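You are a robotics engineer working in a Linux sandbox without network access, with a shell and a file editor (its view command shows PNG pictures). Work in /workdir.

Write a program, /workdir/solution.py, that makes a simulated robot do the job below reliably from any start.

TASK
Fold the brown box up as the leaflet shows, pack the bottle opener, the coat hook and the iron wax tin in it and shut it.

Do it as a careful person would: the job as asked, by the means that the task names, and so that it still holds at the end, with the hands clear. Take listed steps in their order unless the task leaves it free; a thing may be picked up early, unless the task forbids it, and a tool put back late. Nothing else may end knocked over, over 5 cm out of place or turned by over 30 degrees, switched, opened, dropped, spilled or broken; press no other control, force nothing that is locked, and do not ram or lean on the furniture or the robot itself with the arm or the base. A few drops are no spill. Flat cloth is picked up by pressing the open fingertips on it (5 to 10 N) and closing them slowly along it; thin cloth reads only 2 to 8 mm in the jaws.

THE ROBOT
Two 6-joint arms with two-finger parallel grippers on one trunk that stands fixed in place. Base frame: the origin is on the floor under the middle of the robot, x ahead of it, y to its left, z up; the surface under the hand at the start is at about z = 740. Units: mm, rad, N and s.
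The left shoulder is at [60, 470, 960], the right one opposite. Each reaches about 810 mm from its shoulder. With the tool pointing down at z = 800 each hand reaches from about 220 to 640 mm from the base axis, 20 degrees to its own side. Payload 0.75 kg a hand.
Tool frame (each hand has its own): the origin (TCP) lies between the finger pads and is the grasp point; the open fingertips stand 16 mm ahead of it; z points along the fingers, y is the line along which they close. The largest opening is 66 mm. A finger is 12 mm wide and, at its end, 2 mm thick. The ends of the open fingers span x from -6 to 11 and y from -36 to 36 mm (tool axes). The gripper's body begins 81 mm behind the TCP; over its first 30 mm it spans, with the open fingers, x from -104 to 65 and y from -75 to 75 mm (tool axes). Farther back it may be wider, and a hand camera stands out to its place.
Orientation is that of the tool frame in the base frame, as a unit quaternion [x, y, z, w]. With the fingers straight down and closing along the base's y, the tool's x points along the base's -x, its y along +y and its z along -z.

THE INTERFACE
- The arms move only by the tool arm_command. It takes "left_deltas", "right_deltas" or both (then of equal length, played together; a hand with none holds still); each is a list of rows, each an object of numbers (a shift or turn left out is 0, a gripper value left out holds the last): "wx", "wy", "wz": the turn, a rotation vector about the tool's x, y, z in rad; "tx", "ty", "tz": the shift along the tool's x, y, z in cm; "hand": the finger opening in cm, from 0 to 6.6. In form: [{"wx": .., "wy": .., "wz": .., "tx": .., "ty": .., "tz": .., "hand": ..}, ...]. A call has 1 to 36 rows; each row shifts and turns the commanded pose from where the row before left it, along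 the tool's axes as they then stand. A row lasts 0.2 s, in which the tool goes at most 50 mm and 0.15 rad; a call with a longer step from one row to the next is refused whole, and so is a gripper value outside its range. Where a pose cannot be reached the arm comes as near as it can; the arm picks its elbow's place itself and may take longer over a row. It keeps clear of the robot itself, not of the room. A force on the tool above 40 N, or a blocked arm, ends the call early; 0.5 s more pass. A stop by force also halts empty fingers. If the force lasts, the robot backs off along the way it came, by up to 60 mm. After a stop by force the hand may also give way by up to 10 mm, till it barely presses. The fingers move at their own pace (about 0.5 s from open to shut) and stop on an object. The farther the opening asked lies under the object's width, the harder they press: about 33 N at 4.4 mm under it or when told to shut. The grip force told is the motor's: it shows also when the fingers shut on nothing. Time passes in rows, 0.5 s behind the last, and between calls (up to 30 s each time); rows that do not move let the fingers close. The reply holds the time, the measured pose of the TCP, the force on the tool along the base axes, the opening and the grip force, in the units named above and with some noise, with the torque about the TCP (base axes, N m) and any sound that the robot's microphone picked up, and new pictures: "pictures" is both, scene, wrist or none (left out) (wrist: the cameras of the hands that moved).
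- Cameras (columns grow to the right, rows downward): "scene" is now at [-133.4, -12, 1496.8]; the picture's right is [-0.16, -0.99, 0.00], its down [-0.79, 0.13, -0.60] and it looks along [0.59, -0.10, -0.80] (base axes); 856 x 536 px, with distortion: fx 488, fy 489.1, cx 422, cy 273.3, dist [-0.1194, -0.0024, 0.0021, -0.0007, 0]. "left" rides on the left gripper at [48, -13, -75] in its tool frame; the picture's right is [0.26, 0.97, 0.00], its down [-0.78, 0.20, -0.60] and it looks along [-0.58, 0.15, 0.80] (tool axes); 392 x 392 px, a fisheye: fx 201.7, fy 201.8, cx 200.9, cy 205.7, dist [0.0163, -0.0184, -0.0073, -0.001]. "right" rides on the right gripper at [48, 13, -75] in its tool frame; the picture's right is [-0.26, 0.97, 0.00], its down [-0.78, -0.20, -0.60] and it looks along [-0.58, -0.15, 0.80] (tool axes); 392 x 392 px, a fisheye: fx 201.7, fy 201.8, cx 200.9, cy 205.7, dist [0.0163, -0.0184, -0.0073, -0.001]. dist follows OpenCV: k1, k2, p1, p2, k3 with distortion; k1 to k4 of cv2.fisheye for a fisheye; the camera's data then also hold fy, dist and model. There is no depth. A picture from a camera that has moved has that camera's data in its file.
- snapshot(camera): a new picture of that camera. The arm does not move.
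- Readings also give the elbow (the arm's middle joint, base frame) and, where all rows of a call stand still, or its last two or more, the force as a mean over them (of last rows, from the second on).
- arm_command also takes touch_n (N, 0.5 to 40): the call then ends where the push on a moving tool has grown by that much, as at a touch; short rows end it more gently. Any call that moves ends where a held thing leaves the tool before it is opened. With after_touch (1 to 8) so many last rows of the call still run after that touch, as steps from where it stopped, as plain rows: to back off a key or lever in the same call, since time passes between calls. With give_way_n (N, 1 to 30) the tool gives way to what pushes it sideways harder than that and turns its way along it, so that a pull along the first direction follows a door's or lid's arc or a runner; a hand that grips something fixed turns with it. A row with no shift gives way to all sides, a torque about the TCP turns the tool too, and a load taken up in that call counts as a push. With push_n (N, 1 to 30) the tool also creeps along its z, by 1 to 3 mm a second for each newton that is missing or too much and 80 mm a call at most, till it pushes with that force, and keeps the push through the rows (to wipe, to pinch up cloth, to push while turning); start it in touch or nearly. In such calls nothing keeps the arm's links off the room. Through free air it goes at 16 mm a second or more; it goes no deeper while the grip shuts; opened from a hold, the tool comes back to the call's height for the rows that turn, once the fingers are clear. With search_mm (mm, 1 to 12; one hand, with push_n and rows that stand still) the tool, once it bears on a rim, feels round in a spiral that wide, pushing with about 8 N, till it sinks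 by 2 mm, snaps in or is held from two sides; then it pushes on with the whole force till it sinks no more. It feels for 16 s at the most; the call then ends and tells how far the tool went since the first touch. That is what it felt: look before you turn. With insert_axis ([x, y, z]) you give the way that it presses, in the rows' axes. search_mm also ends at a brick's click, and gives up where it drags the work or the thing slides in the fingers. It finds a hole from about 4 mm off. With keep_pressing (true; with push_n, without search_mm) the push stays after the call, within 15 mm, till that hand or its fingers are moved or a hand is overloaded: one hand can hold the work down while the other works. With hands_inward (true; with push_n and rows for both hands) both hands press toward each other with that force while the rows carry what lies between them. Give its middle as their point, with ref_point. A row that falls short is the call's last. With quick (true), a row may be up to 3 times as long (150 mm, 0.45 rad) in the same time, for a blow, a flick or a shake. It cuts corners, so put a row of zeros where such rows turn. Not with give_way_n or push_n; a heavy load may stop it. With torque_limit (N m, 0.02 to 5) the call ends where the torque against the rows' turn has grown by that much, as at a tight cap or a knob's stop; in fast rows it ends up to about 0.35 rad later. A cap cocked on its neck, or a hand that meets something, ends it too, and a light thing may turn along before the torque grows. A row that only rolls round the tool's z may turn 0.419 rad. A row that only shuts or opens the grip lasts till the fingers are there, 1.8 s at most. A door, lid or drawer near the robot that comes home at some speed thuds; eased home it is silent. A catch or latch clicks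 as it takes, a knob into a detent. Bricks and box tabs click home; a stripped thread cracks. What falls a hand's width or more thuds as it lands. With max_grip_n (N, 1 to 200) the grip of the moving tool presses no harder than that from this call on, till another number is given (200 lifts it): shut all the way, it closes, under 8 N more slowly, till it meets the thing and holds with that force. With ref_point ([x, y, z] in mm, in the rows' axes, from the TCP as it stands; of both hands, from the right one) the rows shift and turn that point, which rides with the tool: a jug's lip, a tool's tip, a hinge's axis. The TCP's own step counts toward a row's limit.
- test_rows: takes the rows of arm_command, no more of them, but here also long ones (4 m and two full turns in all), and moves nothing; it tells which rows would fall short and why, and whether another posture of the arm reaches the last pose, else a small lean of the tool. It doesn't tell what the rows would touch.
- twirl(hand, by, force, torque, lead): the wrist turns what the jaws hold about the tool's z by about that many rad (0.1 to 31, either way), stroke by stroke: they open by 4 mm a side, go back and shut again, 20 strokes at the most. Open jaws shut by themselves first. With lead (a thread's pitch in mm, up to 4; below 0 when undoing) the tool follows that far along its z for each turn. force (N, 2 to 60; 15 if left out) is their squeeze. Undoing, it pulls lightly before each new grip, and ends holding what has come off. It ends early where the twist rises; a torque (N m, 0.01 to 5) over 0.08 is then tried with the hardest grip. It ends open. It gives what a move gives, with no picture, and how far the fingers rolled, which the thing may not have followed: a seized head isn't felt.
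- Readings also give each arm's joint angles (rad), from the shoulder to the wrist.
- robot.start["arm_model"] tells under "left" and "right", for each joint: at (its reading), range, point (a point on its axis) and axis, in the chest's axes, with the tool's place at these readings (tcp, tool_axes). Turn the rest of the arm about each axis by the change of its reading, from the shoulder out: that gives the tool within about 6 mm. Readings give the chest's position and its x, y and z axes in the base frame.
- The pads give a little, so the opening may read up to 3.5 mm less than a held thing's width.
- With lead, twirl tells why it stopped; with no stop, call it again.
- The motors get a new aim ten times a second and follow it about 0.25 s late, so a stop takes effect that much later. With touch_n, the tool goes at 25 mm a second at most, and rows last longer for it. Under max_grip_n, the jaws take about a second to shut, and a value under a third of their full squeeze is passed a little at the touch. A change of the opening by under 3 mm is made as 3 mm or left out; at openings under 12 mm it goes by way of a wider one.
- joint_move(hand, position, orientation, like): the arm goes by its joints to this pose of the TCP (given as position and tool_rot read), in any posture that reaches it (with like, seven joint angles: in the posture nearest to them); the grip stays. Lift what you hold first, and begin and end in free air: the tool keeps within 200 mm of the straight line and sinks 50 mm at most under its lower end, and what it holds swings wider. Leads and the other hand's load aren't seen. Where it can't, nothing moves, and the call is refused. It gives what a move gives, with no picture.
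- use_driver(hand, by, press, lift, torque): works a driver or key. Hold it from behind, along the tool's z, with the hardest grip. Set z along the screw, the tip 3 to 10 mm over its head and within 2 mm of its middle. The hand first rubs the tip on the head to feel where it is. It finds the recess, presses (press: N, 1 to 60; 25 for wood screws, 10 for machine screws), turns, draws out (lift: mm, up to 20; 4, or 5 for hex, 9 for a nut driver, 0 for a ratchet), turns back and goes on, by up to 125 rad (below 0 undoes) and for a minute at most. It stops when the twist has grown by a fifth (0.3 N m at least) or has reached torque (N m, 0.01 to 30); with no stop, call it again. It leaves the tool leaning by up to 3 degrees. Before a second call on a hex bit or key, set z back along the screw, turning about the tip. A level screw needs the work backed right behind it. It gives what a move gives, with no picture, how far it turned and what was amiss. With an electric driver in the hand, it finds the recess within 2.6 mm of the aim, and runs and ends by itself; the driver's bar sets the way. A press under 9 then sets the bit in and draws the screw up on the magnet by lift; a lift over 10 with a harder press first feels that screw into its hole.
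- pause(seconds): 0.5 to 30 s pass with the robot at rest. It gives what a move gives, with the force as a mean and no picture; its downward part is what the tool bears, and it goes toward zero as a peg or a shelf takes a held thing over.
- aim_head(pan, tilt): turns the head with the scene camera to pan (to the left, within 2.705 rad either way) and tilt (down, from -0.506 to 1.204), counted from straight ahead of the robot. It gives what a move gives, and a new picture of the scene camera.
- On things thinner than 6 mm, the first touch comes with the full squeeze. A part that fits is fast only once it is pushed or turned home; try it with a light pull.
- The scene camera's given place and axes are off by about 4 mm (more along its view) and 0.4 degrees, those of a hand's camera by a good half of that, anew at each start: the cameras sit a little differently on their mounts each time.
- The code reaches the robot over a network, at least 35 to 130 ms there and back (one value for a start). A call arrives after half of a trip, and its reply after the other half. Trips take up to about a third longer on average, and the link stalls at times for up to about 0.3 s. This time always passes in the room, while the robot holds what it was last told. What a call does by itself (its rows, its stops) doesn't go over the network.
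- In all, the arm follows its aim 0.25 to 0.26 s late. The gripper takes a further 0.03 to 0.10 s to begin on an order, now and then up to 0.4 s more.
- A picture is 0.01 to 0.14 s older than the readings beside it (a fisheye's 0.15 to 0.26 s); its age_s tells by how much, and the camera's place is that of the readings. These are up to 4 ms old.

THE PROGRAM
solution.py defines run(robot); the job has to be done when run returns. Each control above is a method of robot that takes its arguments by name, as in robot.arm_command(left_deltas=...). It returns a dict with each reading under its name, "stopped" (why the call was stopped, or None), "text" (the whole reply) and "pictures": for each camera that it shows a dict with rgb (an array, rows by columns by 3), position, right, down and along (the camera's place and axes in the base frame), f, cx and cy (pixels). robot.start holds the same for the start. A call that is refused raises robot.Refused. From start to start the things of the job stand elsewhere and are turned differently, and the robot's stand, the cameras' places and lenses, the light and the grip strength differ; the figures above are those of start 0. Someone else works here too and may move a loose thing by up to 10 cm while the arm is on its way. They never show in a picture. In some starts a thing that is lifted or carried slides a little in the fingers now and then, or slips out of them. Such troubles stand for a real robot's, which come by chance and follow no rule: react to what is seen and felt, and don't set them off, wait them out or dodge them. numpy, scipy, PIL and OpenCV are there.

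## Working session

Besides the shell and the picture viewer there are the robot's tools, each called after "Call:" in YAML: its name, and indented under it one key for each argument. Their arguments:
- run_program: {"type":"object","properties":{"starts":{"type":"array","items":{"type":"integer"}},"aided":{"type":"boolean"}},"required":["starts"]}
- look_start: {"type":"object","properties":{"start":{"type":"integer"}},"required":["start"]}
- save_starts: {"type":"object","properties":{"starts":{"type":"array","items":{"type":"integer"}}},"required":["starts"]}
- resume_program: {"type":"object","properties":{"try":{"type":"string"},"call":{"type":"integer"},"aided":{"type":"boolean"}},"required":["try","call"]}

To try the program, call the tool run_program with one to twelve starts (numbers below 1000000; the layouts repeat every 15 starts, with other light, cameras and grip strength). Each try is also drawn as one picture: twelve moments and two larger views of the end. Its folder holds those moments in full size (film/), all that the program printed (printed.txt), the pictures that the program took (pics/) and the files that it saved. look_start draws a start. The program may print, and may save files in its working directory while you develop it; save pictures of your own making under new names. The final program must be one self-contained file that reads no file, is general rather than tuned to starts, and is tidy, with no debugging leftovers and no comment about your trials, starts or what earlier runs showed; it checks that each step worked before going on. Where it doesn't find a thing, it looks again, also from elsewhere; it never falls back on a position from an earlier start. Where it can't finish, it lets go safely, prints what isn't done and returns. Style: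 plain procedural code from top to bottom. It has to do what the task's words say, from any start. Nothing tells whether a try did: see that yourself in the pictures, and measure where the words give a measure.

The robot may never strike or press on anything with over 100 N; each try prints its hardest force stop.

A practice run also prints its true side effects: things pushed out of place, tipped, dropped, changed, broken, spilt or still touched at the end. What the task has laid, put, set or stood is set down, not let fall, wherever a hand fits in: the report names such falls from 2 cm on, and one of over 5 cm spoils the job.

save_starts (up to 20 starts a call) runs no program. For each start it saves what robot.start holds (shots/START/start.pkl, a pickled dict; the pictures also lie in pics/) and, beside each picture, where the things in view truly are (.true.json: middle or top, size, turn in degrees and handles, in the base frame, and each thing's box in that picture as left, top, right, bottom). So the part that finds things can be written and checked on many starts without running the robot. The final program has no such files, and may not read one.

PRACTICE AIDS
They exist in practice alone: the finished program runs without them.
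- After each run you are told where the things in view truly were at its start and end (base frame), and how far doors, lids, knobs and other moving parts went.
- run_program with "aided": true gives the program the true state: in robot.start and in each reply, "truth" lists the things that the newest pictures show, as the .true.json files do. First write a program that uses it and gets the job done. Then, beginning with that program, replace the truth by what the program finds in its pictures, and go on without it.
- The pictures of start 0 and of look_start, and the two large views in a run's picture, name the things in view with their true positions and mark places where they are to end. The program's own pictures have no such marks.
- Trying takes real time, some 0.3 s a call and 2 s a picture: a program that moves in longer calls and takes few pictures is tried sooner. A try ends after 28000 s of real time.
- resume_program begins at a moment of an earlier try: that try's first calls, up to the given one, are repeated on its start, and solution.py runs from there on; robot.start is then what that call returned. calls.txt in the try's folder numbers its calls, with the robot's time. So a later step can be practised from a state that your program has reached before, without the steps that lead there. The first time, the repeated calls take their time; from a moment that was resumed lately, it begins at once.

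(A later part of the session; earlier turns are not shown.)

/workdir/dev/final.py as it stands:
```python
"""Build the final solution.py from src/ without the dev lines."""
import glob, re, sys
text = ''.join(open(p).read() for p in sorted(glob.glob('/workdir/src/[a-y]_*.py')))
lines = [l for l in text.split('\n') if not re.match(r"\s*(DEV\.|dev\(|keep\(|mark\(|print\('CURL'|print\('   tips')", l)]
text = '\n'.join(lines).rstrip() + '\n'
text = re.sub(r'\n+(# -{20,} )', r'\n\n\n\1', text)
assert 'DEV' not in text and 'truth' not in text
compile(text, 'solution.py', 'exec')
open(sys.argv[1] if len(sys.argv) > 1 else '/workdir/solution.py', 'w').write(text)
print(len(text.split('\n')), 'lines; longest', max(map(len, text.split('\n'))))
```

```bash
cd /workdir; python3 dev/final.py; sed -n 1,440p solution.py
```

```text
1420 lines; longest 148
"""Fold the brown mailer box as its leaflet shows, pack the three things in it and shut it.

Lengths are in mm and angles in degrees, but joint angles in rad. The box's frame has its origin on the
table under the middle of the floor; u runs along the front wall, away from the robot, and v toward the lid.
"""
from contextlib import suppress
from types import SimpleNamespace

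import cv2
import numpy as np
from scipy.ndimage import map_coordinates
from scipy.spatial.transform import Rotation

TABLE = 740.0
CARD = 3.0
DOWN = np.diag([-1.0, 1.0, -1.0])

job = SimpleNamespace()
box = SimpleNamespace()
head = SimpleNamespace(name="scene")
left = SimpleNamespace(name="left", side=1)
right = SimpleNamespace(name="right", side=-1)


class Trouble(Exception):
    """A step did not work."""


# ---------------------------------------------------------------- geometry

def vec(*numbers):
    return np.array(numbers, float)


def spin(axis, rad):
    c, s = np.cos(rad), np.sin(rad)
    i, j = (axis + 1) % 3, (axis + 2) % 3
    turn = np.eye(3)
    turn[i, i] = turn[j, j] = c
    turn[j, i], turn[i, j] = s, -s
    return turn


def about_x(degrees):
    return spin(0, np.radians(degrees))


def about_y(degrees):
    return spin(1, np.radians(degrees))


def about_z(degrees):
    return spin(2, np.radians(degrees))


def turned(degrees):
    """The rotation with this rotation vector."""
    return cv2.Rodrigues(np.radians(np.asarray(degrees, float)))[0]


def turn_between(axes, other):
    """The rotation vector (rad) from one orientation to another, in the first one's axes."""
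    return Rotation.from_matrix(axes.T @ other).as_rotvec()


def blend(axes, other, part):
    return axes @ cv2.Rodrigues(part * turn_between(axes, other))[0]


def leaning(turn, to_x=0.0, to_y=0.0):
    """Fingers down and turned about the vertical, then the hand's top leant toward y and toward x."""
    return about_y(to_x) @ about_x(-to_y) @ about_z(turn) @ DOWN


# ---------------------------------------------------------------- the arms

ELBOW = vec(59.55, 0, 300)
UPPER_ARM, FOREARM, WRIST = np.linalg.norm(ELBOW), 300.0, 200.0
KINK = np.arctan2(ELBOW[0], ELBOW[2])
TOOL_AXES = np.array([[0.0, 0, 1], [0, 1, 0], [-1, 0, 0]])
REACH = 597.0
STIFFNESS = vec(60, 265, 227, 15, 40, 10) * 1000     # N mm / rad
OPEN = 66.0
# An arm's errors: six joint zeros, the shoulder's place and lean, its camera's place and turn.
ERROR_SPREAD = vec(1, 0.8, 0.8, 3, 3, 3, 4, 4, 3, 0.3, 0.3, 1.5, 1.5, 1.5, 0.25, 0.25, 0.25)


def press(newtons):
    return vec(0, 0, -newtons)


def shoulder(arm):
    return vec(60, 470 * arm.side, 960)


def chain(q):
    """From the shoulder: the tool's place and axes, and a point and the axis of each joint."""
    waist = spin(2, q[0])
    upper = waist @ spin(1, q[1])
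    fore = upper @ spin(1, q[2] - np.pi / 2)
    rolled = fore @ spin(0, q[3])
    hand = rolled @ spin(1, q[4]) @ spin(0, q[5])
    elbow = upper @ ELBOW
    wrist = elbow + FOREARM * fore[:, 0]
    points = np.array([np.zeros(3), np.zeros(3), elbow, wrist, wrist, wrist])
    axes = np.array([waist[:, 2], waist[:, 1], waist[:, 1], fore[:, 0], rolled[:, 1], hand[:, 0]])
    return wrist + WRIST * hand[:, 0], hand @ TOOL_AXES, points, axes


def unchain(place, axes):
    """The joint angles for a tool's pose given from the shoulder."""
    wrist = place - WRIST * axes[:, 2]
    span = min(np.linalg.norm(wrist), UPPER_ARM + FOREARM - 0.01)
    waist = np.arctan2(wrist[1], wrist[0])
    elbow = KINK + np.arccos((span ** 2 - UPPER_ARM ** 2 - FOREARM ** 2) / (2 * UPPER_ARM * FOREARM))
    lift = (np.arctan2(np.hypot(wrist[0], wrist[1]), wrist[2]) - KINK
            - np.arccos((span ** 2 + UPPER_ARM ** 2 - FOREARM ** 2) / (2 * UPPER_ARM * span)))
    m = (spin(2, waist) @ spin(1, lift + elbow - np.pi / 2)).T @ axes @ TOOL_AXES.T
    return vec(waist, lift, elbow, np.arctan2(m[1, 0], -m[2, 0]), np.arccos(np.clip(m[0, 0], -1, 1)),
               np.arctan2(m[0, 1], m[0, 2]))


def told_pose(arm, q):
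    """The tool's pose as the robot reckons it."""
    place, axes = chain(q)[:2]
    return place + shoulder(arm), axes


def true_pose(arm, q):
    place, axes = chain(q + np.radians(arm.error[:6]))[:2]
    lean = turned([*arm.error[9:11], 0])
    return shoulder(arm) + arm.error[6:9] + lean @ place, lean @ axes


def joints_for(arm, place, axes):
    """The joint readings at which the tool truly has this pose, or None if the arm cannot take it."""
    lean = turned([*arm.error[9:11], 0])
    place, axes = lean.T @ (place - shoulder(arm) - arm.error[6:9]), lean.T @ axes
    q = unchain(place, axes) - np.radians(arm.error[:6])
    if np.linalg.norm(place - WRIST * axes[:, 2]) > REACH or abs(q[3]) > 2.2 or not 0.12 < q[4] < 2.15 or abs(q[5]) > 2.98:
        return None
    return q


def read_joints(arm):
    axes = Rotation.from_quat(job.reply[arm.name + "_tool_rot"]).as_matrix()
    return unchain(job.reply[arm.name + "_position"] - shoulder(arm), axes)


def read_gap(arm):
    return job.reply[arm.name + "_finger_gap"]


def fingertip(finger, gap):
    """In the tool's frame, the inner edge of a finger's end (finger -1 or 1) or the point between them (0)."""
    return vec(2.5, finger * gap / 2, 16)


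def read_tip(arm, finger):
    place, axes = true_pose(arm, read_joints(arm))
    return place + axes @ fingertip(finger, read_gap(arm))


def tip_drop(axes):
    """How far the lowest corner of a leaning finger's end lies under its middle."""
    return 5.5 * abs(axes[2, 0]) + 2 * abs(axes[2, 1])


def tip_height(arm, q, finger, gap):
    place, axes = true_pose(arm, q)
    return (place + axes @ fingertip(finger, gap))[2] - tip_drop(axes) - TABLE


def home(arm):
    """Take the arm to its resting pose, from which its commanded pose is known."""
    place = vec(330, 400 * arm.side, 1000)
    job.reply = job.robot.joint_move(hand=arm.name, position=place.tolist(), orientation=[0, 1, 0, 0])
    arm.command = place, DOWN
    arm.q = arm.aim = unchain(place - shoulder(arm), DOWN)
    arm.way, arm.trim, arm.push = np.zeros(6), np.zeros(3), np.zeros(3)
    arm.gap = read_gap(arm)


def softness(q, way, push, tip):
    """How far beyond q the joints' command has to lie: for the arm's weight, its friction and the push."""
    place, axes, points, joint_axes = chain(q)
    torque = lambda at, force: np.cross(joint_axes, at - points) @ force
    load = (torque(place - 108 * axes[:, 2], press(1)) + torque(points[3], press(0.56))
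            + torque(points[2], press(0.94)) * vec(0, 1, 0, 0, 0, 0)) / 1000
    sag = vec(0, -1.7, -1.8, 0, 1.7, 0) - vec(0, 21.4, 19.5, 88, 62, 0) * load
    play = vec(5.7, 2.5, 6.3, 2, 1.3, 5) + vec(0, 11.2, 2.9, 0, 0, 0) * np.abs(load)
    return (sag + play * way) / 1000 + torque(place + axes @ tip, push) / STIFFNESS


def rows_to(arm, q, push, tip):
    """Rows that bring the soft joints to q while the tool's point `tip` presses with the force `push`."""
    place, axes = chain(q)[:2]
    aim = unchain(place + arm.trim, axes)
    arm.way = np.clip(arm.way + (aim - arm.aim) / 0.0007, -1, 1)
    arm.q, arm.aim, arm.push = q, aim, push
    begin, end = arm.command, told_pose(arm, aim + softness(aim, arm.way, push, tip))
    count = 1 + int(max(np.linalg.norm(end[0] - begin[0]) / 49, np.linalg.norm(turn_between(begin[1], end[1])) / 0.147))
    rows = []
    for part in np.arange(1, count + 1) / count:
        place, axes = begin[0] + part * (end[0] - begin[0]), blend(begin[1], end[1], part)
        step = *turn_between(arm.command[1], axes), *(arm.command[1].T @ (place - arm.command[0]) / 10)
        rows.append(dict(zip(("wx", "wy", "wz", "tx", "ty", "tz"), map(float, step))))
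        arm.command = place, axes
    return rows


def note(reply):
    job.reply = reply
    job.clicks += reply["text"].count("click")


def wait(seconds):
    note(job.robot.pause(seconds=seconds))


def command_anew(arm):
    """Give both arms' commanded poses again, and this one's gap."""
    for each in (left, right):
        note(job.robot.joint_move(hand=each.name, position=each.command[0].tolist(),
                                  orientation=Rotation.from_matrix(each.command[1]).as_quat().tolist()))
        if job.reply["stopped"]:
            return
    note(job.robot.arm_command(**{arm.name + "_deltas": [dict(hand=float(arm.gap) / 10), {}]}))


def send(arm, rows, **options):
    """Play the rows. A stop makes the measured poses the commanded ones; it is harmless where card slid out of the fingers."""
    for first in range(0, len(rows), 36):
        note(job.robot.arm_command(**{arm.name + "_deltas": rows[first:first + 36]}, **options))
        for _ in range(6):
            if "left the tool" in (job.reply["stopped"] or "") and len(rows) - first <= 36:
                command_anew(arm)
        if job.reply["stopped"] or "measured one" in job.reply["text"] or "out of reach" in job.reply["text"]:
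            for each in (left, right):
                each.q = each.aim = read_joints(each)
                each.command = told_pose(each, each.q)
            raise Trouble(f"the {arm.name} arm was stopped on its way")


def send_both(left_rows, right_rows):
    count = max(len(left_rows), len(right_rows))
    send(left, (left_rows + [{}] * count)[:count], right_deltas=(right_rows + [{}] * count)[:count])


def learn_trim(arm):
    """After a move through free air: make up for a part of what the hand fell short."""
    short = chain(arm.q)[0] - chain(read_joints(arm))[0]
    arm.trim = arm.trim + 0.4 * np.clip(short, -3, 3)


def plan(arm, stops, finger=0, pace=10.0):
    """Rows that lead a fingertip in straight lines, `pace` mm to the row, through stops that give any of
    its place `at`, the tool's `axes`, the `gap` and the force `push`."""
    place, axes = true_pose(arm, arm.q)
    now = dict(at=place + axes @ fingertip(finger, arm.gap), axes=axes, gap=arm.gap, push=arm.push)
    poses = []
    for stop in stops:
        goal = {**now, **stop}
        count = 1 + int(max(np.linalg.norm(goal["at"] - now["at"]) / pace, abs(goal["gap"] - now["gap"]) / max(pace, 3.01),
                            np.linalg.norm(turn_between(now["axes"], goal["axes"])) / min(0.125, 0.014 * pace)))
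        for part in np.arange(1, count + 1) / count:
            at, gap, push = (now[key] + part * (goal[key] - now[key]) for key in ("at", "gap", "push"))
            axes = blend(now["axes"], goal["axes"], part)
            q = joints_for(arm, at - axes @ fingertip(finger, gap), axes)
            if q is None:
                raise Trouble(f"the {arm.name} hand cannot reach {at.round()}")
            poses.append((q, push, gap))
        now = goal
    rows, sent_gap = [], arm.gap
    for q, push, gap in poses:
        rows += rows_to(arm, q, push, fingertip(finger, gap))
    # The fingers are quicker than the arm, so they get their orders one row later.
    if now["gap"] != arm.gap:
        rows.append({})
    for row, (_, _, gap) in zip(rows[-len(poses):], poses):
        if gap != sent_gap and (min(abs(gap - now["gap"]), abs(gap - sent_gap)) >= 3 or gap == now["gap"]):
            row["hand"], sent_gap = float(gap) / 10, gap
    arm.gap = now["gap"]
    return rows


def move(arm, *stops, finger=0, pace=10.0, **options):
    send(arm, plan(arm, stops, finger, pace), **options)


def swing(arm, at, axes, gap=None, finger=0):
    """Go through free air by the joints."""
    gap = arm.gap if gap is None else gap
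    begin, end = arm.q, joints_for(arm, at - axes @ fingertip(finger, gap), axes)
    if end is None:
        raise Trouble(f"the {arm.name} hand cannot reach {at.round()}")
    poses = [chain(begin + part * (end - begin))[:2] for part in np.linspace(0, 1, 11)]
    count = 1 + int(10 * max(max(np.linalg.norm(b[0] - a[0]) / 42, np.linalg.norm(turn_between(a[1], b[1])) / 0.135)
                             for a, b in zip(poses, poses[1:])))
    rows = []
    for part in [*np.arange(1, count) / count, 1 - 0.3 / count, 1]:
        rows += rows_to(arm, begin + part * (end - begin), np.zeros(3), np.zeros(3))
    if gap != arm.gap:
        rows[0]["hand"], arm.gap = float(gap) / 10, gap
    send(arm, rows)
    learn_trim(arm)


def least_lean(arm, poses, least=0):
    """The least lean toward the arm's own side at which it reaches all of poses(lean), each (fingertips' place, axes)."""
    for lean in range(least, 42, 2):
        if all(joints_for(arm, at - axes @ fingertip(0, 0) + vec(3, -5 * arm.side, 0), axes) is not None
               for at, axes in poses(lean * arm.side)):
            return lean * arm.side
    raise Trouble(f"the box is out of the {arm.name} hand's reach")


def rise(arm, by, **stop):
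    place, axes = true_pose(arm, arm.q)
    move(arm, dict(at=place + axes @ fingertip(0, 0) - by * axes[:, 2], push=np.zeros(3), **stop), pace=30)


def park(arm):
    at = vec(330, 400 * arm.side, 984)
    if np.linalg.norm(read_tip(arm, 0) - at) > 40:
        swing(arm, at, DOWN, OPEN)


def withdraw():
    """Set down what is being carried, let go, draw both hands back and take them to their resting poses."""
    if job.carrying:
        rows = int(np.clip((read_tip(right, 0)[2] - TABLE) / 5, 1, 36))
        note(job.robot.arm_command(right_deltas=[dict(tz=0.5)] * rows, touch_n=15))
        job.carrying = False
    for arm in (right, left):
        height = job.reply[arm.name + "_position"][2] - TABLE
        back = [dict(tz=-2.5)] * int(np.clip((170 - height) / 25, 0, 5))
        note(job.robot.arm_command(**{arm.name + "_deltas": [dict(hand=min(read_gap(arm) + 24, OPEN) / 10), {}, {}] + back}))
    for arm in (right, left):
        home(arm)


# ---------------------------------------------------------------- the box

HALF_LENGTH, HALF_WIDTH, WALL = 91.5, 76.6, 49.0
EAR_CREASE, WING_CREASE = 73.3, 87.0
LID_CREASE, FLAP_CREASE, TOP_CREASE, INNER_CREASE = 125.5, 268.5, -125.6, -132.4
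SIDE_END, INNER_END, WING_END, FLAP_END = 140.0, -177.7, 126.8, 307.7


def make_panels():
    """For each panel: its parent, a point on its crease and the way across it, and its outline on the flat blank."""
    def both_halves(points):
        return points + [(-u, v) for u, v in points[::-1]]

    panels = {
        "floor": (None, None, None, both_halves([(HALF_LENGTH, -HALF_WIDTH), (HALF_LENGTH, HALF_WIDTH)])),
        "front": ("floor", (0, -HALF_WIDTH), (0, -1), both_halves([(HALF_LENGTH, TOP_CREASE), (HALF_LENGTH, -HALF_WIDTH)])),
        "top": ("front", (0, TOP_CREASE), (0, -1), both_halves([(88, INNER_CREASE), (88, TOP_CREASE)])),
        "inner": ("top", (0, INNER_CREASE), (0, -1),
                  both_halves([(31.5, INNER_END), (33, -180.5), (67, -180.5), (68.5, INNER_END), (86, INNER_END), (88, INNER_CREASE)])),
        "back": ("floor", (0, HALF_WIDTH), (0, 1), both_halves([(HALF_LENGTH, HALF_WIDTH), (HALF_LENGTH, LID_CREASE)])),
        "lid": ("back", (0, LID_CREASE), (0, 1), both_halves([(WING_CREASE, LID_CREASE), (WING_CREASE, FLAP_CREASE)])),
        "flap": ("lid", (0, FLAP_CREASE), (0, 1), both_halves([(81, FLAP_CREASE), (70, FLAP_END)])),
    }
    for name, s in (("near", -1), ("far", 1)):
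        side = [(HALF_LENGTH, -EAR_CREASE), (SIDE_END, -EAR_CREASE), (SIDE_END, EAR_CREASE), (HALF_LENGTH, EAR_CREASE)]
        ear = [(94.7, EAR_CREASE), (137.8, EAR_CREASE), (137.8, 110.5), (127.3, 130.3), (94.7, 130.3)]
        wing = [(WING_CREASE, 130), (105, 141.7), (118, 158.5), (WING_END, 177), (WING_END, 246.7), (WING_CREASE, 260)]
        panels[name] = "floor", (s * HALF_LENGTH, 0), (s, 0), [(s * u, v) for u, v in side]
        panels[name + " wing"] = "lid", (s * WING_CREASE, 0), (s, 0), [(s * u, v) for u, v in wing]
        for end, t in (("front", -1), ("back", 1)):
            panels[f"{name} {end} ear"] = name, (0, t * EAR_CREASE), (0, t), [(s * u, t * v) for u, v in ear]
    return panels


def make_rims():
    """Points along the panels' outlines: the panel's number, the point, the way along, and whether it is a corner."""
    rows = []
    for number, (*_, outline) in enumerate(PANELS.values()):
        corners = np.array(outline, float)
        for a, b in zip(corners, np.roll(corners, -1, 0)):
            length = np.linalg.norm(b - a)
            for s in [0, *np.linspace(3, length - 3, max(0, int(length / 4) - 1))]:
                rows.append((number, *(a + (b - a) * s / length), *((b - a) / length), s == 0))
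    rows = np.array(rows)
    return rows[:, 0].astype(int), rows[:, 1:3], rows[:, 3:5], rows[:, 5] > 0


PANELS = make_panels()
NUMBER = {name: number for number, name in enumerate(PANELS)}
RIM_PANEL, RIM_POINT, RIM_WAY, RIM_CORNER = make_rims()


def panel_frames(folds):
    """Axes and origins that take the flat blank's points to where its panels stand."""
    axes, origins = [about_z(box.pose[2])], [vec(box.pose[0], box.pose[1], TABLE)]
    for (parent, crease, across, _), fold in zip(list(PANELS.values())[1:], folds[1:]):
        pivot, turn = vec(*crease, CARD / 2), turned(fold * vec(across[1], -across[0], 0))
        origins.append(origins[NUMBER[parent]] + axes[NUMBER[parent]] @ (pivot - turn @ pivot))
        axes.append(axes[NUMBER[parent]] @ turn)
    return np.array(axes), np.array(origins)


def rim_points():
    """The outlines' points on the card's outer and inner face, and their ways, in the base frame."""
    axes, origins = panel_frames(box.folds)
    axes = axes[RIM_PANEL]
    outer = origins[RIM_PANEL] + np.einsum("nij,nj->ni", axes[:, :, :2], RIM_POINT)
    return np.stack([outer, outer + CARD * axes[:, :, 2]]), np.einsum("nij,nj->ni", axes[:, :, :2], RIM_WAY)


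def on_box(u, v, z):
    return vec(box.pose[0], box.pose[1], TABLE) + about_z(box.pose[2]) @ vec(u, v, z)


def box_axes(turn, to_u=0.0, to_v=0.0):
    return about_z(box.pose[2]) @ leaning(turn, to_u, to_v)


def on_panel(name, u, v, off, folds):
    """Where a point of the flat blank lies, `off` mm off the card's outer face, with these creases folded anew."""
    axes, origins = panel_frames([folds.get(panel, fold) for panel, fold in zip(PANELS, box.folds)])
    return origins[NUMBER[name]] + axes[NUMBER[name]] @ vec(u, v, -off)


def fold_of(name):
    return box.folds[NUMBER[name]]


def set_folds(folds):
    for name, fold in folds.items():
        box.folds[NUMBER[name]] = fold


# ---------------------------------------------------------------- seeing

HEAD_SPREAD = vec(5, 5, 8, 0.5, 0.5, 0.5)
WORK_AREA = 250, 600, -150, 400
```

```bash
cd /workdir; sed -n 441,800p solution.py
```

```text
def make_view(picture, arm=None):
    """A picture with its camera, which is the head's or an arm's."""
    view = SimpleNamespace(
        arm=arm, q=read_joints(arm) if arm else None, gap=read_gap(arm) if arm else None,
        rgb=cv2.GaussianBlur(picture["rgb"].astype(np.float32), (0, 0), 0.6),
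        place=np.array(picture["position"], float), axes=np.array([picture[k] for k in ("right", "down", "along")], float).T,
        focal=vec(picture["f"], picture["fy"]), middle=vec(picture["cx"], picture["cy"]), lens=picture["dist"])
    classify(view)
    return view


def classify(view):
    """Map how warm and how bright the view is, and where it shows card and where the blue table."""
    owner, red, blue = view.arm or head, view.rgb[..., 0], view.rgb[..., 2]
    view.tone = (red - blue - owner.cast * (red + blue)) / (red + blue + 20)
    view.bright = view.rgb.mean(2) * owner.gain
    view.clear = clear_of_fingers(view)
    washed_out_card = (red > 246) & (blue < red - 5)
    view.card = view.clear & (view.tone > 0.06) & (view.bright > 50)
    view.table = view.clear & ~washed_out_card & (view.tone < -0.06 + 0.085 * np.clip((view.bright - 70) / 70, 0, 1))


def balance(views):
    """Make up for a camera's colour cast and exposure, by its views of the blank and the table around it."""
    owner, tones, brights = views[0].arm or head, [], []
    for view in views:
        tone, bright = (from_above(view, image, 4, TABLE, WORK_AREA)[0] for image in (view.tone, view.bright * view.clear))
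        lit = bright > 0.7 * np.percentile(bright, 95)
        tones, brights = [*tones, *tone[lit]], [*brights, *bright[lit]]
    owner.cast += 1.06 * (np.mean(np.percentile(tones, (12, 88))) - 0.04)
    owner.gain *= 185 / np.median(brights)
    for view in views:
        classify(view)


def snapshot(arm=None):
    name = arm.name if arm else "scene"
    return make_view(job.robot.snapshot(camera=name)["pictures"][name], arm)


def look_from(arm, at, axes):
    swing(arm, at, axes, OPEN)
    wait(0.5)
    return snapshot(arm)


def camera(view):
    """Where the view's camera truly was."""
    place, axes, error = view.place, view.axes, head.error
    if view.arm:
        (told_place, told_axes), (tool_place, tool_axes) = told_pose(view.arm, view.q), true_pose(view.arm, view.q)
        turn = tool_axes @ told_axes.T
        place, axes, error = tool_place + turn @ (place - told_place), turn @ axes, view.arm.error[11:]
    return place + axes @ error[:3], axes @ turned(error[3:])


def project(view, points):
    place, axes = camera(view)
    local, k = (points - place) @ axes, view.lens
    if view.arm:
        radius = np.linalg.norm(local[..., :2], axis=-1, keepdims=True) + 1e-9
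        angle = np.minimum(np.arctan2(radius, local[..., 2:]), 1.3)
        flat = local[..., :2] / radius * angle * np.polyval([k[3], k[2], k[1], k[0], 1], angle ** 2)
    else:
        x, y = local[..., 0] / local[..., 2], local[..., 1] / local[..., 2]
        r2 = np.minimum(x * x + y * y, 2.0)
        gain = np.polyval([k[4], k[1], k[0], 1], r2)
        flat = np.stack([x * gain + 2 * k[2] * x * y + k[3] * (r2 + 2 * x * x),
                         y * gain + 2 * k[3] * x * y + k[2] * (r2 + 2 * y * y)], -1)
    return flat * view.focal + view.middle


def clear_of_fingers(view):
    """The part of a picture that a hand's fingers and its lens's rim leave free."""
    clear = (view.bright > 5).astype(np.uint8)
    if view.arm:
        place, axes = true_pose(view.arm, view.q)
        for finger in (-1, 1):
            corners = [(2 + x * (7 + 0.33 * depth), finger * (view.gap / 2 + y), 18 - depth)
                       for depth in (0, 30, 60, 85) for x in (-1, 1) for y in (0.1 * depth - 2, 5 + 0.45 * depth)]
            cv2.fillConvexPoly(clear, cv2.convexHull(project(view, place + np.array(corners) @ axes.T).astype(np.int32)), 0)
    return clear > 0


def sample(image, pixels, order=0):
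    return map_coordinates(image.astype(np.float32, copy=False), [pixels[..., 1], pixels[..., 0]], order=order)


def silhouette(view):
    """The part of the picture that the box should cover."""
    mask, pixels = np.zeros(view.tone.shape, np.uint8), project(view, rim_points()[0])
    for number in range(len(PANELS)):
        outer, inner = np.round(16 * pixels[:, RIM_PANEL == number]).astype(np.int32)
        for face in (outer, inner, (outer + inner) // 2):
            cv2.fillPoly(mask, [face.copy()], 1, shift=4)
    return mask


def match_rims(view, reach):
    """Where the box's silhouette meets the table, within `reach` pixels of where it should:
    the outline's points (face and number), the pixels found and the ways out of the box."""
    points, ways = rim_points()
    pixels = project(view, points)
    along = project(view, points[0] + ways) - pixels[0]
    out = along[:, ::-1] * vec(1, -1) / (np.linalg.norm(along, axis=1, keepdims=True) + 1e-9)
    mask, middle = silhouette(view), pixels.mean(0)
    clear = 2.5 + np.abs(((pixels[1] - middle) * out).sum(1, keepdims=True))
    ahead, behind = sample(mask, middle + clear * out), sample(mask, middle - clear * out)
    number = np.nonzero((ahead != behind) & ~RIM_CORNER & (np.linalg.norm(along, axis=1) > 0.15))[0]
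    out = (out * (behind - ahead)[:, None])[number]
    face = (((pixels[1] - pixels[0])[number] * out).sum(1) > 0).astype(int)
    steps = np.arange(-reach - 3, reach + 3.1, 0.5)
    line = pixels[face, number][:, None] + steps[:, None] * out[:, None]
    tone = sample(view.tone, line, 1)
    fall, steps = tone[:, 4:-6] - tone[:, 6:-4], steps[5:-5]
    edge = (tone[:, :-10] > 0.05) & (tone[:, :-10] - tone[:, 10:] > 0.09) & (sample(view.table, line[:, 10:]) > 0)
    best = np.argmax(edge * fall * (1 - 0.5 * np.abs(steps) / (reach + 1)), 1)
    rows = np.nonzero((best > 0) & (best < len(steps) - 1))[0]
    before, peak, after = (fall[rows, best[rows] + k] for k in (-1, 0, 1))
    shift = steps[best[rows]] + 0.5 * np.clip(0.5 * (before - after) / np.minimum(before - 2 * peak + after, -1e-6), -1, 1)
    return (face[rows], number[rows]), pixels[face, number][rows] + shift[:, None] * out[rows], out[rows]


def fit(views, unknowns, reaches, touches=()):
    """Adjust the unknowns, each (array, index, spread), till the box's silhouette fits the views and the
    touches, each (arm, joints, finger, gap), lie on the card. Gives the number of outline points that fit."""
    spread = vec(*(unknown[2] for unknown in unknowns))
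    change = np.zeros(len(unknowns))

    def misses():
        points = rim_points()[0]
        return np.concatenate([[tip_height(*touch) - CARD for touch in touches]] +
                              [((project(view, points[which]) - found) * out).sum(1)
                               for view, (which, found, out) in zip(views, matches)])

    for reach in reaches:
        matches = [match_rims(view, reach) for view in views]
        miss, slopes = misses(), []
        for array, index, _ in unknowns:
            array[index] += 0.01
            slopes.append((misses() - miss) / 0.01)
            array[index] -= 0.01
        slopes, step, scale = np.array(slopes), np.zeros(len(unknowns)), 0.2 + 0.15 * reach
        for _ in range(4):
            weight = 1 / (scale ** 2 + (miss + step @ slopes) ** 2) / 6
            weight[:len(touches)] = 8
            weighted = slopes * weight
            step = -np.linalg.solve(weighted @ slopes.T + np.diag(spread ** -2), weighted @ miss + change / spread ** 2)
        change += step
        for (array, index, _), by in zip(unknowns, step):
            array[index] += by
    return int((np.abs(misses()) < 0.8).sum())


def unknown(array, spreads):
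    return [(array, index, spread) for index, spread in enumerate(spreads)]


def from_above(view, image, step, height, area):
    """The picture laid on a level area (least and most x, least and most y), with rows along x, and each cell's place."""
    x, y = np.meshgrid(np.arange(*area[:2], step), np.arange(*area[2:], step), indexing="ij")
    places = np.stack([x, y, np.full(x.shape, height)], -1)
    return sample(image, project(view, places), 1), places


def around(place, by):
    return place[0] - by, place[0] + by, place[1] - by, place[1] + by


def search_box(view):
    """Try the box's silhouette, turned every way, all over the table in the head's picture."""
    step, size, guess = 4.0, 81, box.pose[:2].copy()
    likeness, places = from_above(view, view.card.astype(np.float32) - view.table, step, TABLE, (60, 820, -360, 700))
    likeness = cv2.copyMakeBorder(likeness, size, size - 1, size, size - 1, cv2.BORDER_CONSTANT)
    matches = []
    for turn in range(-75, 76, 3):
        box.pose[:] = *guess, turn
        shape = from_above(view, silhouette(view), step, TABLE, around(guess - 0.01, step * size - 0.1))[0]
        margin = cv2.dilate(shape, np.ones((9, 9), np.uint8)) - shape
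        score = cv2.matchTemplate(likeness, shape - margin, cv2.TM_CCORR) / (shape.sum() + margin.sum())
        matches.append((score.max(), *places[np.unravel_index(score.argmax(), score.shape)][:2], turn))
    box.pose[:] = max(matches)[1:]


def scan_fold(views, name):
    """Take the angle of a crease at which the box's silhouette covers the most card and the least table."""
    scores = []
    for angle in range(0, 121, 4):
        set_folds({name: angle})
        masks = [silhouette(view) > 0 for view in views]
        scores.append(sum(view.card[mask].sum() - view.table[mask].sum() for view, mask in zip(views, masks)))
    set_folds({name: 4 * np.argmax(scores)})


def locate(*arms, folds=()):
    """Measure anew, from the head and these hands, where the box stands and how far the named creases are folded."""
    wait(0.5)
    views, before, fits = [snapshot()] + [snapshot(arm) for arm in arms], box.folds.copy(), []
    for again in (False, True):
        if again:
            box.folds[:] = before
            search_box(views[0])
        count = fit(views, unknown(box.pose, (10, 10, 5)), (14, 9, 6, 4, 3, 2))
        if folds:
            for name in folds:
                scan_fold(views, name)
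            count = fit(views, unknown(box.pose, (5, 5, 3)) + [(box.folds, NUMBER[name], 5) for name in folds], (5, 4, 3, 2))
        mask = silhouette(views[0]) > 0
        table, card = views[0].table[mask].mean(), views[0].card[mask].mean()
        if table < 0.1 and card > 0.4 and count > 75:
            fits.append((count, tuple(box.pose), tuple(box.folds)))
            if table < 0.022 and count > 110:
                break
    if not fits:
        box.folds[:] = before
        raise Trouble("the box is not to be seen")
    _, box.pose[:], box.folds[:] = max(fits)
    return views


# ---------------------------------------------------------------- getting ready

HEAD_AIMS = [(0.05, 0.98), (0.3, 0.9), (-0.2, 0.9)]
# Poses over the blank for the left hand (mirrored for the right): x, y, height, turn, lean toward x and y.
SURVEY = [(340, 160, 120, 80, 0, 8), (400, 110, 100, 20, -18, 20), (330, 40, 80, -40, 15, 10), (400, 200, 90, -90, 12, -10),
          (390, 60, 120, -140, -15, 26), (350, 130, 70, -190, 0, 0), (420, 150, 60, -100, -25, 6)]


def find_blank():
    """Clear the head's view and aim it, here and there if need be, till it sees the blank."""
    for arm in (left, right):
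        home(arm)
    for pan, tilt in HEAD_AIMS:
        note(job.robot.aim_head(pan=pan, tilt=tilt))
        view = snapshot()
        balance([view])
        place, axes = camera(view)
        # The blank's shape is drawn as the middle of the picture would show it, and sought all over the table.
        box.pose[:2] = (place + axes[:, 2] * (TABLE - place[2]) / axes[2, 2])[:2]
        search_box(view)
        with suppress(Trouble):
            locate()
            return
    raise Trouble("the blank is not to be seen")


def touch_card(arm, at, axes, finger):
    """Feel for the card with one fingertip."""
    swing(arm, at + vec(0, 0, 40), axes, OPEN, finger)
    move(arm, dict(at=at + vec(0, 0, 12)), finger=finger)
    learn_trim(arm)
    for height in range(8, -14, -2):
        move(arm, dict(at=at + vec(0, 0, height)), finger=finger, pace=1.5)
        if read_tip(arm, finger)[2] - at[2] - height > 3:
            touch = arm, read_joints(arm), finger, read_gap(arm)
            rise(arm, 50)
            return touch
    raise Trouble(f"the {arm.name} hand does not feel the blank")


def check_unmoved():
    before = box.pose.copy()
    locate()
    if np.abs(box.pose - before).max() > 8:
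        raise Trouble("the blank has been moved")


def survey(arm):
    """Learn where the hand truly is, from its camera's views of the flat blank and a touch."""
    arm.error[:] = 0
    views = locate()
    for x, y, height, turn, to_x, to_y in SURVEY:
        at = vec(x, y if arm is left else 90 - 0.7 * y, TABLE + height)
        pose = lambda lean: [(at, leaning(turn * arm.side, to_x, lean))]
        views.append(look_from(arm, *pose(least_lean(arm, pose, to_y))[0]))
    balance(views[1:])
    rise(arm, 40)
    check_unmoved()
    unknowns = unknown(arm.error, ERROR_SPREAD)
    if arm is left:
        unknowns += unknown(box.pose, (10, 10, 3)) + unknown(head.error, HEAD_SPREAD)
    fit(views, unknowns, (30, 30, 22, 15, 10, 6, 4, 3, 2))
    at = on_box(-50, 50 if arm is left else -150, CARD)
    pose = lambda lean: [(at, box_axes(-90 * arm.side, 8, lean))]
    touch = touch_card(arm, *pose(least_lean(arm, pose))[0], arm.side)
    park(arm)
    count = fit(views, unknowns, (4, 3, 2, 2), [touch])
    check_unmoved()
    if count < 400:
        raise Trouble(f"the {arm.name} hand's pictures do not fit the blank")


def hold_down(arm, u, v, turn, least, force=18, height=CARD, poses=()):
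    """Press the fingertips on card that lies level. Gives their places for these further poses of the box."""
    way = [vec(x, y, TABLE) + about_z(yaw) @ vec(u, v, height) for x, y, yaw in (box.pose, *poses)]
    axes = leaning(turn, 0, least_lean(arm, lambda lean: [(at, leaning(turn, 0, lean)) for at in way], least))
    way = [at + vec(0, 0, tip_drop(axes)) for at in way]
    swing(arm, way[0] + vec(0, 0, 90), axes, 4.0)
    move(arm, dict(at=way[0] + vec(0, 0, 12)), pace=20)
    learn_trim(arm)
    move(arm, dict(at=way[0]), dict(push=press(force)), pace=4)
    return way


def let_up(arm):
    move(arm, dict(at=read_tip(arm, 0) + vec(0, 0, 4), push=press(0)))
    rise(arm, 90)


def drag_blank(goal):
    """Press both hands on the flat blank, and slide it."""
    poses = np.linspace(box.pose, goal, 35)[1:]
    park(right)
    ways = hold_down(left, 0, 150, 90, 0, 10, poses=poses), hold_down(right, 0, -150, -90, 10, 10, poses=poses)
    send_both(*(plan(arm, [dict(at=at, push=press(10) + 3 * (at - before) / np.linalg.norm(at - before))
                           for before, at in zip(way, way[1:])], pace=40) for arm, way in zip((left, right), ways)))
    box.pose[:] = goal
    let_up(right)
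    park(right)
    let_up(left)


def carry_box(goal):
    """Take the box by its near side, clear of a lid that stands upright, and slide it."""
    def grip(fold):
        along = -40 if fold_of("back") + fold_of("lid") > 70 else 0
        return dict(at=on_panel("near", -HALF_LENGTH - 26, along, -CARD / 2, dict(near=fold)), axes=box_axes(-90))

    begin = grip(fold_of("near"))
    park(right)
    swing(left, begin["at"] + vec(0, 0, 75), begin["axes"], 44.0)
    move(left, begin, pace=20)
    learn_trim(left)
    move(left, dict(gap=0.0), max_grip_n=15)
    box.pose[:] = goal
    move(left, grip(90), pace=12)
    move(left, dict(gap=24.0))
    rise(left, 75)


def place_box(x, y, turn=0, slack=12):
    """See that the box stands at this place."""
    for attempt in range(5):
        miss = vec(x, y, turn) - box.pose
        if np.linalg.norm(miss[:2]) < slack + 2 * attempt and abs(miss[2]) < (slack + 2 * attempt) / 3.5:
            return
        slide = drag_blank if fold_of("near") < 65 else carry_box
        slide(vec(x, y, turn) + 0.6 * (attempt > 1) * np.clip(miss, (-15, -15, -5), (15, 15, 5)))
        locate(left)
    raise Trouble("the box does not slide to its place")


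# ---------------------------------------------------------------- folding

def curl(name, along, length, stage):
    """Pin the level card inside a crease with one left finger, take the edge beyond the crease with the other one and
    roll the hand. Stage 0 lifts the panel, 1 squeezes it right over, 2 lays it flat."""
    _, crease, (du, dv), _ = PANELS[name]
    pin, turn, fold = -(du + dv), -90 * abs(du), fold_of(name)
```

```bash
cd /workdir; sed -n 801,1130p solution.py
```

```text
    roll, force = (36 if name == "top" else 47, 43, 34)[stage], 18 if du < 0 else 22
    inset = length + 6 if stage == 2 else min(62 - length * np.cos(np.radians(max(fold - 6, 0))), 28 if fold > 70 else 22)
    at = on_box(crease[0] - inset * du + along * abs(dv), crease[1] - inset * dv + along * abs(du), CARD)
    inward, axis = about_z(box.pose[2]) @ vec(-du, -dv, 0), about_z(box.pose[2]) @ vec(dv, -du, 0)

    def rolled(angle, lean):
        return turned(axis * angle) @ box_axes(turn, -abs(lean * dv), lean * abs(du))

    def roll_hand(*stops, **options):
        left.gap = read_gap(left)
        move(left, *(dict(at=at, axes=rolled(angle, lean), **stop) for angle, stop in stops), finger=pin, **options)

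    lean = least_lean(left, lambda lean: [(at - rolled(angle, lean) @ vec(0, 33 * pin, 0), rolled(angle, lean)) for angle in (-6, roll + 5)])
    at[2] += 5.5 * np.sin(np.radians(abs(lean)))
    swing(left, at + vec(0, 0, 85) - 5 * inward, rolled(5, lean), OPEN, pin)
    move(left, dict(at=at + vec(0, 0, 8) - 5 * inward, axes=rolled(-1, lean)), finger=pin, pace=20)
    learn_trim(left)
    move(left, dict(at=at + vec(0, 0, 4)), finger=pin, pace=4)
    move(left, dict(at=at), dict(push=press(20) + 2 * inward * (stage > 0)), finger=pin, pace=4)
    try:
        if stage == 0:
            # A flat panel's edge is only as high as the card is thick: the outer finger is lowered till the table bears it.
            torques = []
            for angle in np.arange(-1.6, -5.5, -0.4 if fold < 15 else -4):
                move(left, dict(at=at, axes=rolled(angle, lean)), finger=pin)
                torques.append(axis @ job.reply["left_ft_torque"])
                if torques[-1] - min(torques[-3:]) > 0.22 and read_tip(left, pin)[2] - read_tip(left, -pin)[2] > 2:
                    break
            # The fingers close no farther than the roll needs, lest the inner one slide into the crease.
            send(left, [dict(hand=(length + 2 + inset / 4 - max(fold, 0) / 6) / 10)] + [{}] * 4, max_grip_n=11)
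            at += inward * min((read_tip(left, pin) - at) @ inward + 4, 0)
            roll_hand((angle + 1.5, dict(push=press(force + 3) + inward)), pace=1)
            roll_hand((14, {}), (roll, dict(push=press(force - 6) + inward)), pace=2 if fold < 15 else 6)
        elif stage == 1:
            send(left, [dict(hand=(inset + 18) / 10)] + [{}] * 5, max_grip_n=6)
            roll_hand((roll / 2, {}), pace=4)
            roll_hand((roll, dict(push=press(force - 6) + 2 * inward)), pace=4)
            before, least = OPEN + 3, max(inset - 15, 7.5)
            while least + 3 < read_gap(left) < before - 2:
                before = read_gap(left)
                roll_hand((roll, dict(gap=max(before - 9, least))), max_grip_n=10)
            if name in ("near", "far") and inset < 25 and read_gap(left) < 24:
                roll_hand((roll + 5, dict(gap=2.0, push=press(force - 11) + 2 * inward)), max_grip_n=20)
        else:
            roll_hand(*((angle, dict(gap=gap)) for angle, gap in ((14, 60), (29, 52), (34, 41), (31, 29), (17, 21))), pace=4, max_grip_n=15)
        wait((4, 8, 1.5)[stage])
    finally:
        # The crease can clamp a leaning fingertip, so the hand leaves the card upright; it ends aslant, to see the panel.
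        left.gap = read_gap(left)
        move(left, dict(at=at, push=press(7)), dict(gap=OPEN), dict(axes=rolled(1, lean), push=press(4)),
             dict(at=at + vec(0, 0, 8), push=press(0)), finger=pin, pace=7, max_grip_n=15)
        move(left, dict(at=at + vec(0, 0, 8) - 90 * rolled(roll / 2, lean)[:, 2], axes=rolled(roll / 2, lean)), finger=pin, pace=30)


def fold_over(name, along, length, goal, place):
    """With the box at this place, curl a panel in strokes till it stays folded by `goal` degrees."""
    for stroke in range(12):
        if fold_of(name) < goal:
            locate(left, folds=[name])
        fold = fold_of(name)
        if fold >= goal - max(stroke - 5, 0) * (goal > 50):
            return
        place_box(*place, slack=28 if stroke and fold > 15 else 14)
        curl(name, along + 4 * ((stroke + 1) % 3 - 1), length, int(fold > 30 and goal > 50) + int(fold > 62 and "wing" in name))
    raise Trouble(f"the {name} panel does not stay folded")


def check_held(name):
    if read_gap(left) < 1.2:
        raise Trouble(f"the {name} is not between the fingers")


def fold_ear(s, t, furthest):
    """Take an ear between the fingers, turn it in far beyond square and let it set."""
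    side = "far" if s > 0 else "near"
    name = f"{side} {'back' if t > 0 else 'front'} ear"
    tilt, rest = 90, 0.63 * (furthest - 10)
    if fold_of(name) >= rest:
        return

    def pose(angle, tilt, lean):
        at = on_panel(name, s * (HALF_LENGTH + 30), t * (EAR_CREASE + 42), -CARD / 2, {name: angle, side: tilt})
        return at, box_axes(s * t * (angle - 90), 0, lean)

    def reached(angle, tilt):
        return dict(zip(("at", "axes"), pose(angle, tilt, least_lean(left, lambda lean: [pose(angle, tilt, lean)]))))

    # Folding a side may have bent its ears back. An ear that is missed is sought at another angle next time.
    guess = fold_of(name) - 10
    set_folds({name: (guess + 10) % 160 - 40})
    begin = reached(guess, fold_of(side))
    way = [reached(angle, tilt) for angle in np.linspace(guess, furthest, 11)]
    swing(left, begin["at"] - 60 * begin["axes"][:, 2], begin["axes"], 62.0)
    move(left, begin, pace=20)
    learn_trim(left)
    move(left, dict(gap=0.0), max_grip_n=12)
    check_held(name)
    move(left, *way, pace=9)
    wait(7)
    check_held(name)
    move(left, *(reached(angle, 90) for angle in np.linspace(furthest, rest, 6)[1:]), pace=9)
    move(left, dict(gap=20.0))
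    rise(left, 60)
    set_folds({name: rest})


def reach_in(arm, at, axes, gap, finger, back):
    """Bring a fingertip down beside its place, `back` mm (box axes) from it, and then to it."""
    before = at + about_z(box.pose[2]) @ vec(*back)
    swing(arm, before + vec(0, 0, 85), axes, gap, finger)
    move(arm, dict(at=before + vec(0, 0, 8)), finger=finger, pace=20)
    learn_trim(arm)
    move(arm, dict(at=before), dict(at=at), finger=finger, pace=4)


def roll_front():
    """Push the front wall upright, roll the inner wall over the ears with the upper finger and squeeze the two together."""
    def straddle(v, height, inner_v, inner_height, force):
        v = min(v + 7 * curled, -76.5)
        span = vec(inner_v - v, inner_height - height)
        roll = np.degrees(np.arctan2(span[1], span[0]))
        return dict(at=on_box(0, v, height), axes=box_axes(0, lean * max(1 - roll / 45, 0), -roll), gap=np.linalg.norm(span),
                    push=press(force) + about_z(box.pose[2]) @ vec(0, 1 + 4 * curled, 0))

    # Once it has been rolled, the inner wall stays curled under the upper finger, and the lower one has to do the pushing.
    curled = fold_of("top") > 40
    set_folds(dict(top=52, inner=40))
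    lean = least_lean(right, lambda lean: [(on_box(0, 12 - HALF_WIDTH, 15), box_axes(0, lean, 0))])
    begin = straddle(-165, 27, -140, 76, 0)
    reach_in(right, begin["at"], begin["axes"], begin["gap"], -1, (0, -30, 0))
    move(right, *(straddle(*stop) for stop in ((-150, 27, -125, 79, 0), (-130, 27, -105, 85, 0), (-108, 29, -84, 88, 0),
                                              (-92, 29, -66, 86, 0.3), (-85, 28, -51, 78, 0.6))), finger=-1, pace=4, max_grip_n=20)
    for stop in ((-83, 28, -42, 67, 1), (-81.5, 27, -38, 53, 1.5), (-80.5, 25, -37, 39, 2.5), (-80, 22, -40, 29, 3), (-79.5, 18, -45.5, 21, 3),
                 (-79, 15, -54, 15, 3)):
        move(right, straddle(*stop), finger=-1, pace=4)
        if read_tip(right, 1)[2] > TABLE + stop[3] + 28:
            raise Trouble("the inner wall is caught on the ears")
    move(right, dict(gap=4), max_grip_n=40)
    # Rocking the hand walks the tabs over the floor to their slots.
    for stroke, roll in enumerate((6, -3) * 10):
        right.gap = read_gap(right)
        if right.gap < 9.5 and stroke > 1:
            break
        move(right, dict(at=on_box(0, -HALF_WIDTH - 2.5, 15), axes=box_axes(0, lean, -roll), push=press(1)), finger=-1, pace=4)
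    # The grip is eased, and the inner finger strokes the tabs down into the slots.
    move(right, dict(at=on_box(0, -HALF_WIDTH - 2.5, 15), axes=box_axes(0, lean, 0), push=press(1)), finger=-1, pace=4)
    wait(2)
    send(right, [dict(hand=0)] + [{}] * 6, max_grip_n=8)
    move(right, dict(at=on_box(0, -HALF_WIDTH - 2.5, 10), push=press(8)), finger=-1, pace=2)
    move(right, dict(at=on_box(0, -HALF_WIDTH - 2.5, 6), push=press(12)), finger=-1, pace=2)
    right.gap = read_gap(right)
    move(right, dict(push=press(0)), dict(gap=min(right.gap + 18, OPEN)), max_grip_n=20)
    rise(right, 80)


def fold_sides():
    fold_over("near", 10, 48.5, 87, (392, 190))
    fold_over("far", 10, 48.5, 87, (365, 215, 2))


def fold_ears():
    """The front and rear wall can only rise past ears that stay square by themselves."""
    locate(left)
    place_box(372, 115)
    for s in (1, -1):
        hold_down(right, -45 * s, -168, -90, 30)
        fold_ear(s, -1, 148)
        fold_ear(s, 1, 158)
        let_up(right)
    park(right)


def raise_front():
    """Curl the inner wall's edge off the table, slide a finger under it and stand the whole wall up."""
    job.clicks = 0
    fold_over("top", 5, 52, 11, (365, 170))
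    place_box(365, 170, slack=28)
    hold_down(left, 0, 30, 90, 30)
    way = [on_box(0, -155, 12), on_box(0, -140, 26)] + [on_panel("front", 0, -HALF_WIDTH - 58, 0, dict(front=angle)) for angle in range(40, 91, 10)]
    reach_in(right, on_box(0, -166, 3.5), box_axes(0, 0, -45), OPEN, -1, (0, -26, 0))
    for at in way:
        move(right, dict(at=at, push=about_z(box.pose[2]) @ vec(0, 1.2, 0)), finger=-1, pace=5)
    wait(5)
    move(right, *(dict(at=at, push=press(0)) for at in way[:1:-1]), finger=-1)
    rise(right, 80)
    park(right)
    let_up(left)
    set_folds(dict(front=50))
    locate(left, folds=["front"])
    if fold_of("front") < 30:
        set_folds(dict(top=0))
        raise Trouble("the front wall does not stay up")


def lock_front():
    """The wall is locked once its tabs have clicked and it stands by itself."""
    locate(left)
    place_box(368, 100)
    hold_down(left, 0, 42, 90, 30)
    roll_front()
    park(right)
    let_up(left)
    set_folds({"front": 90, "top": 82, "inner": 97, "near": 89, "far": 89, "near front ear": 90, "far front ear": 90})
    locate(left, folds=["front"])
    if fold_of("front") < 80:
        set_folds(dict(front=52, top=52, inner=40))
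        job.clicks = 0
        raise Trouble("the front wall does not stand")
    set_folds(dict(front=90))
    for u in (0, -50, 50):
        if job.clicks < 2:
            hold_down(left, u, -70.5, 90, 4, 22, WALL + 3.5)
            wait(2)
            let_up(left)
    if job.clicks < 2:
        raise Trouble("the front wall's tabs are not home")


def fold_wings():
    fold_over("near wing", 212, 39.8, 89, (385, 70))
    fold_over("far wing", 212, 39.8, 89, (367, 48, 5))


def bend_lid(name, grip, stops):
    """With the floor held down, take a panel of the lid where grip(folds of rear wall, lid and flap) says, and lead it
    through stops, each these folds and the seconds they are held for. The last one is where the lid should stay."""
    locate(left, folds=["back"])
    place_box(365, 90)
    park(left)
    hold_down(right, 0, 18, -90, 36, 15)
    folds = fold_of("back"), fold_of("lid"), max(fold_of("flap"), 40 - fold_of("back"))
    begin = grip(*folds)
    swing(left, begin["at"] - 70 * begin["axes"][:, 2], begin["axes"], 56.0)
    move(left, begin, pace=20)
    learn_trim(left)
    move(left, dict(gap=0.0), max_grip_n=15)
    check_held(name)
    for *goal, seconds in stops:
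        move(left, *(grip(*between) for between in np.linspace(folds, goal, 7)[1:]), pace=12)
        wait(seconds)
        check_held(name)
        folds = goal
    move(left, dict(gap=30.0, push=press(0)))
    rise(left, 70)
    park(left)
    let_up(right)
    park(right)
    set_folds(dict(back=folds[0], lid=0, flap=folds[2]))
    locate(folds=["back"])
    if fold_of("back") < folds[0] - 13:
        raise Trouble("the rear wall does not stay up")


def tilt_lid():
    """Lift the lid by a wing till the flap stays clear of the table."""
    def grip(back, lid, _):
        return dict(at=on_panel("near wing", -WING_CREASE - 22, 212, -CARD / 2, dict(back=back, lid=lid)),
                    axes=box_axes(-90, 0, 35 - back - lid), push=vec(0, 0, back / 40))

    bend_lid("near wing", grip, [(48, 4, 0, 3), (24, 0, 0, 0.5)])


def raise_lid():
    """Fold the flap and lift the lid by it till the rear wall stands. The flap's spring is what will keep the lid shut,
    so it is left half folded."""
    def grip(back, lid, flap):
        return dict(at=on_panel("flap", 0, FLAP_CREASE + 18, -CARD / 2, dict(back=back, lid=lid, flap=flap)),
                    axes=box_axes(0, 0, 90 - back - lid - flap) @ about_y(-12), push=vec(0, 0, back / 36))

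    bend_lid("flap", grip, [(18, 8, 102, 5), (72, 28, 38, 6), (38, 12, 57, 0.5)])


def tuck_lid():
    """The left hand backs the rear wall and tips the lid over; the right one steadies the box, then tucks the flap in."""
    park(left)
    forward = about_z(box.pose[2]) @ vec(0, -1, 0)
    reach_in(right, on_box(0, -HALF_WIDTH - 6, 38), box_axes(-90, 0, -40), 50.0, 0, (0, -12, 0))
    swing(left, on_box(0, 280, 170), box_axes(0, 0, 70), OPEN, 1)
    move(left, dict(at=on_box(0, 270, 35)), dict(at=on_box(0, 220, 35)), finger=1, pace=25)
    learn_trim(left)
    heel = on_box(0, HALF_WIDTH + 2, 35)
    for v in (160, 120, 100):
        move(left, dict(at=on_box(0, v, 35)), finger=1, pace=8)
    move(left, dict(at=heel, push=2.5 * forward), finger=1, pace=8)
    for roll in (62, 54, 46, 38):
        move(left, dict(at=heel, axes=box_axes(0, 0, roll), push=1.5 * forward + press(1.5)), finger=1, pace=4)
    move(left, dict(push=press(1.5)), finger=1)
    move(right, dict(at=on_box(0, -118, 41)), dict(at=on_box(0, -118, 125)), dict(at=on_box(0, -85, 128)), pace=15)
    learn_trim(right)
    for lid, flap in ((63, 60), (63, 75), (63, 90), (64, 102), (67, 107), (70, 108), (73, 108), (76, 107), (79, 104), (82, 100)):
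        folds = dict(back=90, lid=lid, flap=flap)
        at, force = on_panel("flap", 0, FLAP_CREASE + 22, 4.2, folds), 0.062 * (flap - 50)
        inward = (on_panel("flap", 0, FLAP_CREASE + 22, 3.2, folds) - at) * force
        send_both(plan(left, [dict(at=heel, axes=box_axes(0, 0, 38 - (lid - 63) / 1.15), push=press(1.5) + (0.5 + force) * forward)], 1, 4),
                  plan(right, [dict(at=vec(*at[:2], max(at[2] - 3.5, TABLE + 58)), push=inward)], 0, 6))
    move(left, dict(push=press(1.5) + forward), finger=1)
    move(right, dict(at=on_box(0, -90, 62), push=press(0)), dict(at=on_box(0, -90, 95)), dict(at=on_box(0, -52, 95)), pace=15)
    move(right, dict(at=on_box(0, -52, 56)), dict(push=press(8)), pace=4)
    move(left, dict(at=heel + vec(0, 0, 8) - 10 * forward, push=press(0)), finger=1)
    rise(left, 90)
    park(left)
    wait(8)
    let_up(right)
    park(right)


def shut_lid():
    """Shut the lid, and see that it stays shut with the hands clear."""
    locate(folds=["back", "lid"])
    place_box(*PACKING_PLACE, slack=24)
    tuck_lid()
    wait(5)
    pose = box.pose.copy()
    set_folds(dict(back=88, lid=93, flap=86))
    with suppress(Trouble):
        locate(folds=["lid"])
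        if fold_of("lid") > 85:
            return
    box.pose[:] = pose
    set_folds(dict(back=48, lid=52, flap=60))
    raise Trouble("the lid does not stay shut")


# ---------------------------------------------------------------- packing

def arc(a, b, radius, begin, end):
    return [(a + radius * np.cos(t), b + radius * np.sin(t)) for t in np.radians(np.linspace(begin, end, 13))]


# Seen from above, each thing is a few strokes (points, width). It is gripped at a point across a width, and has
```

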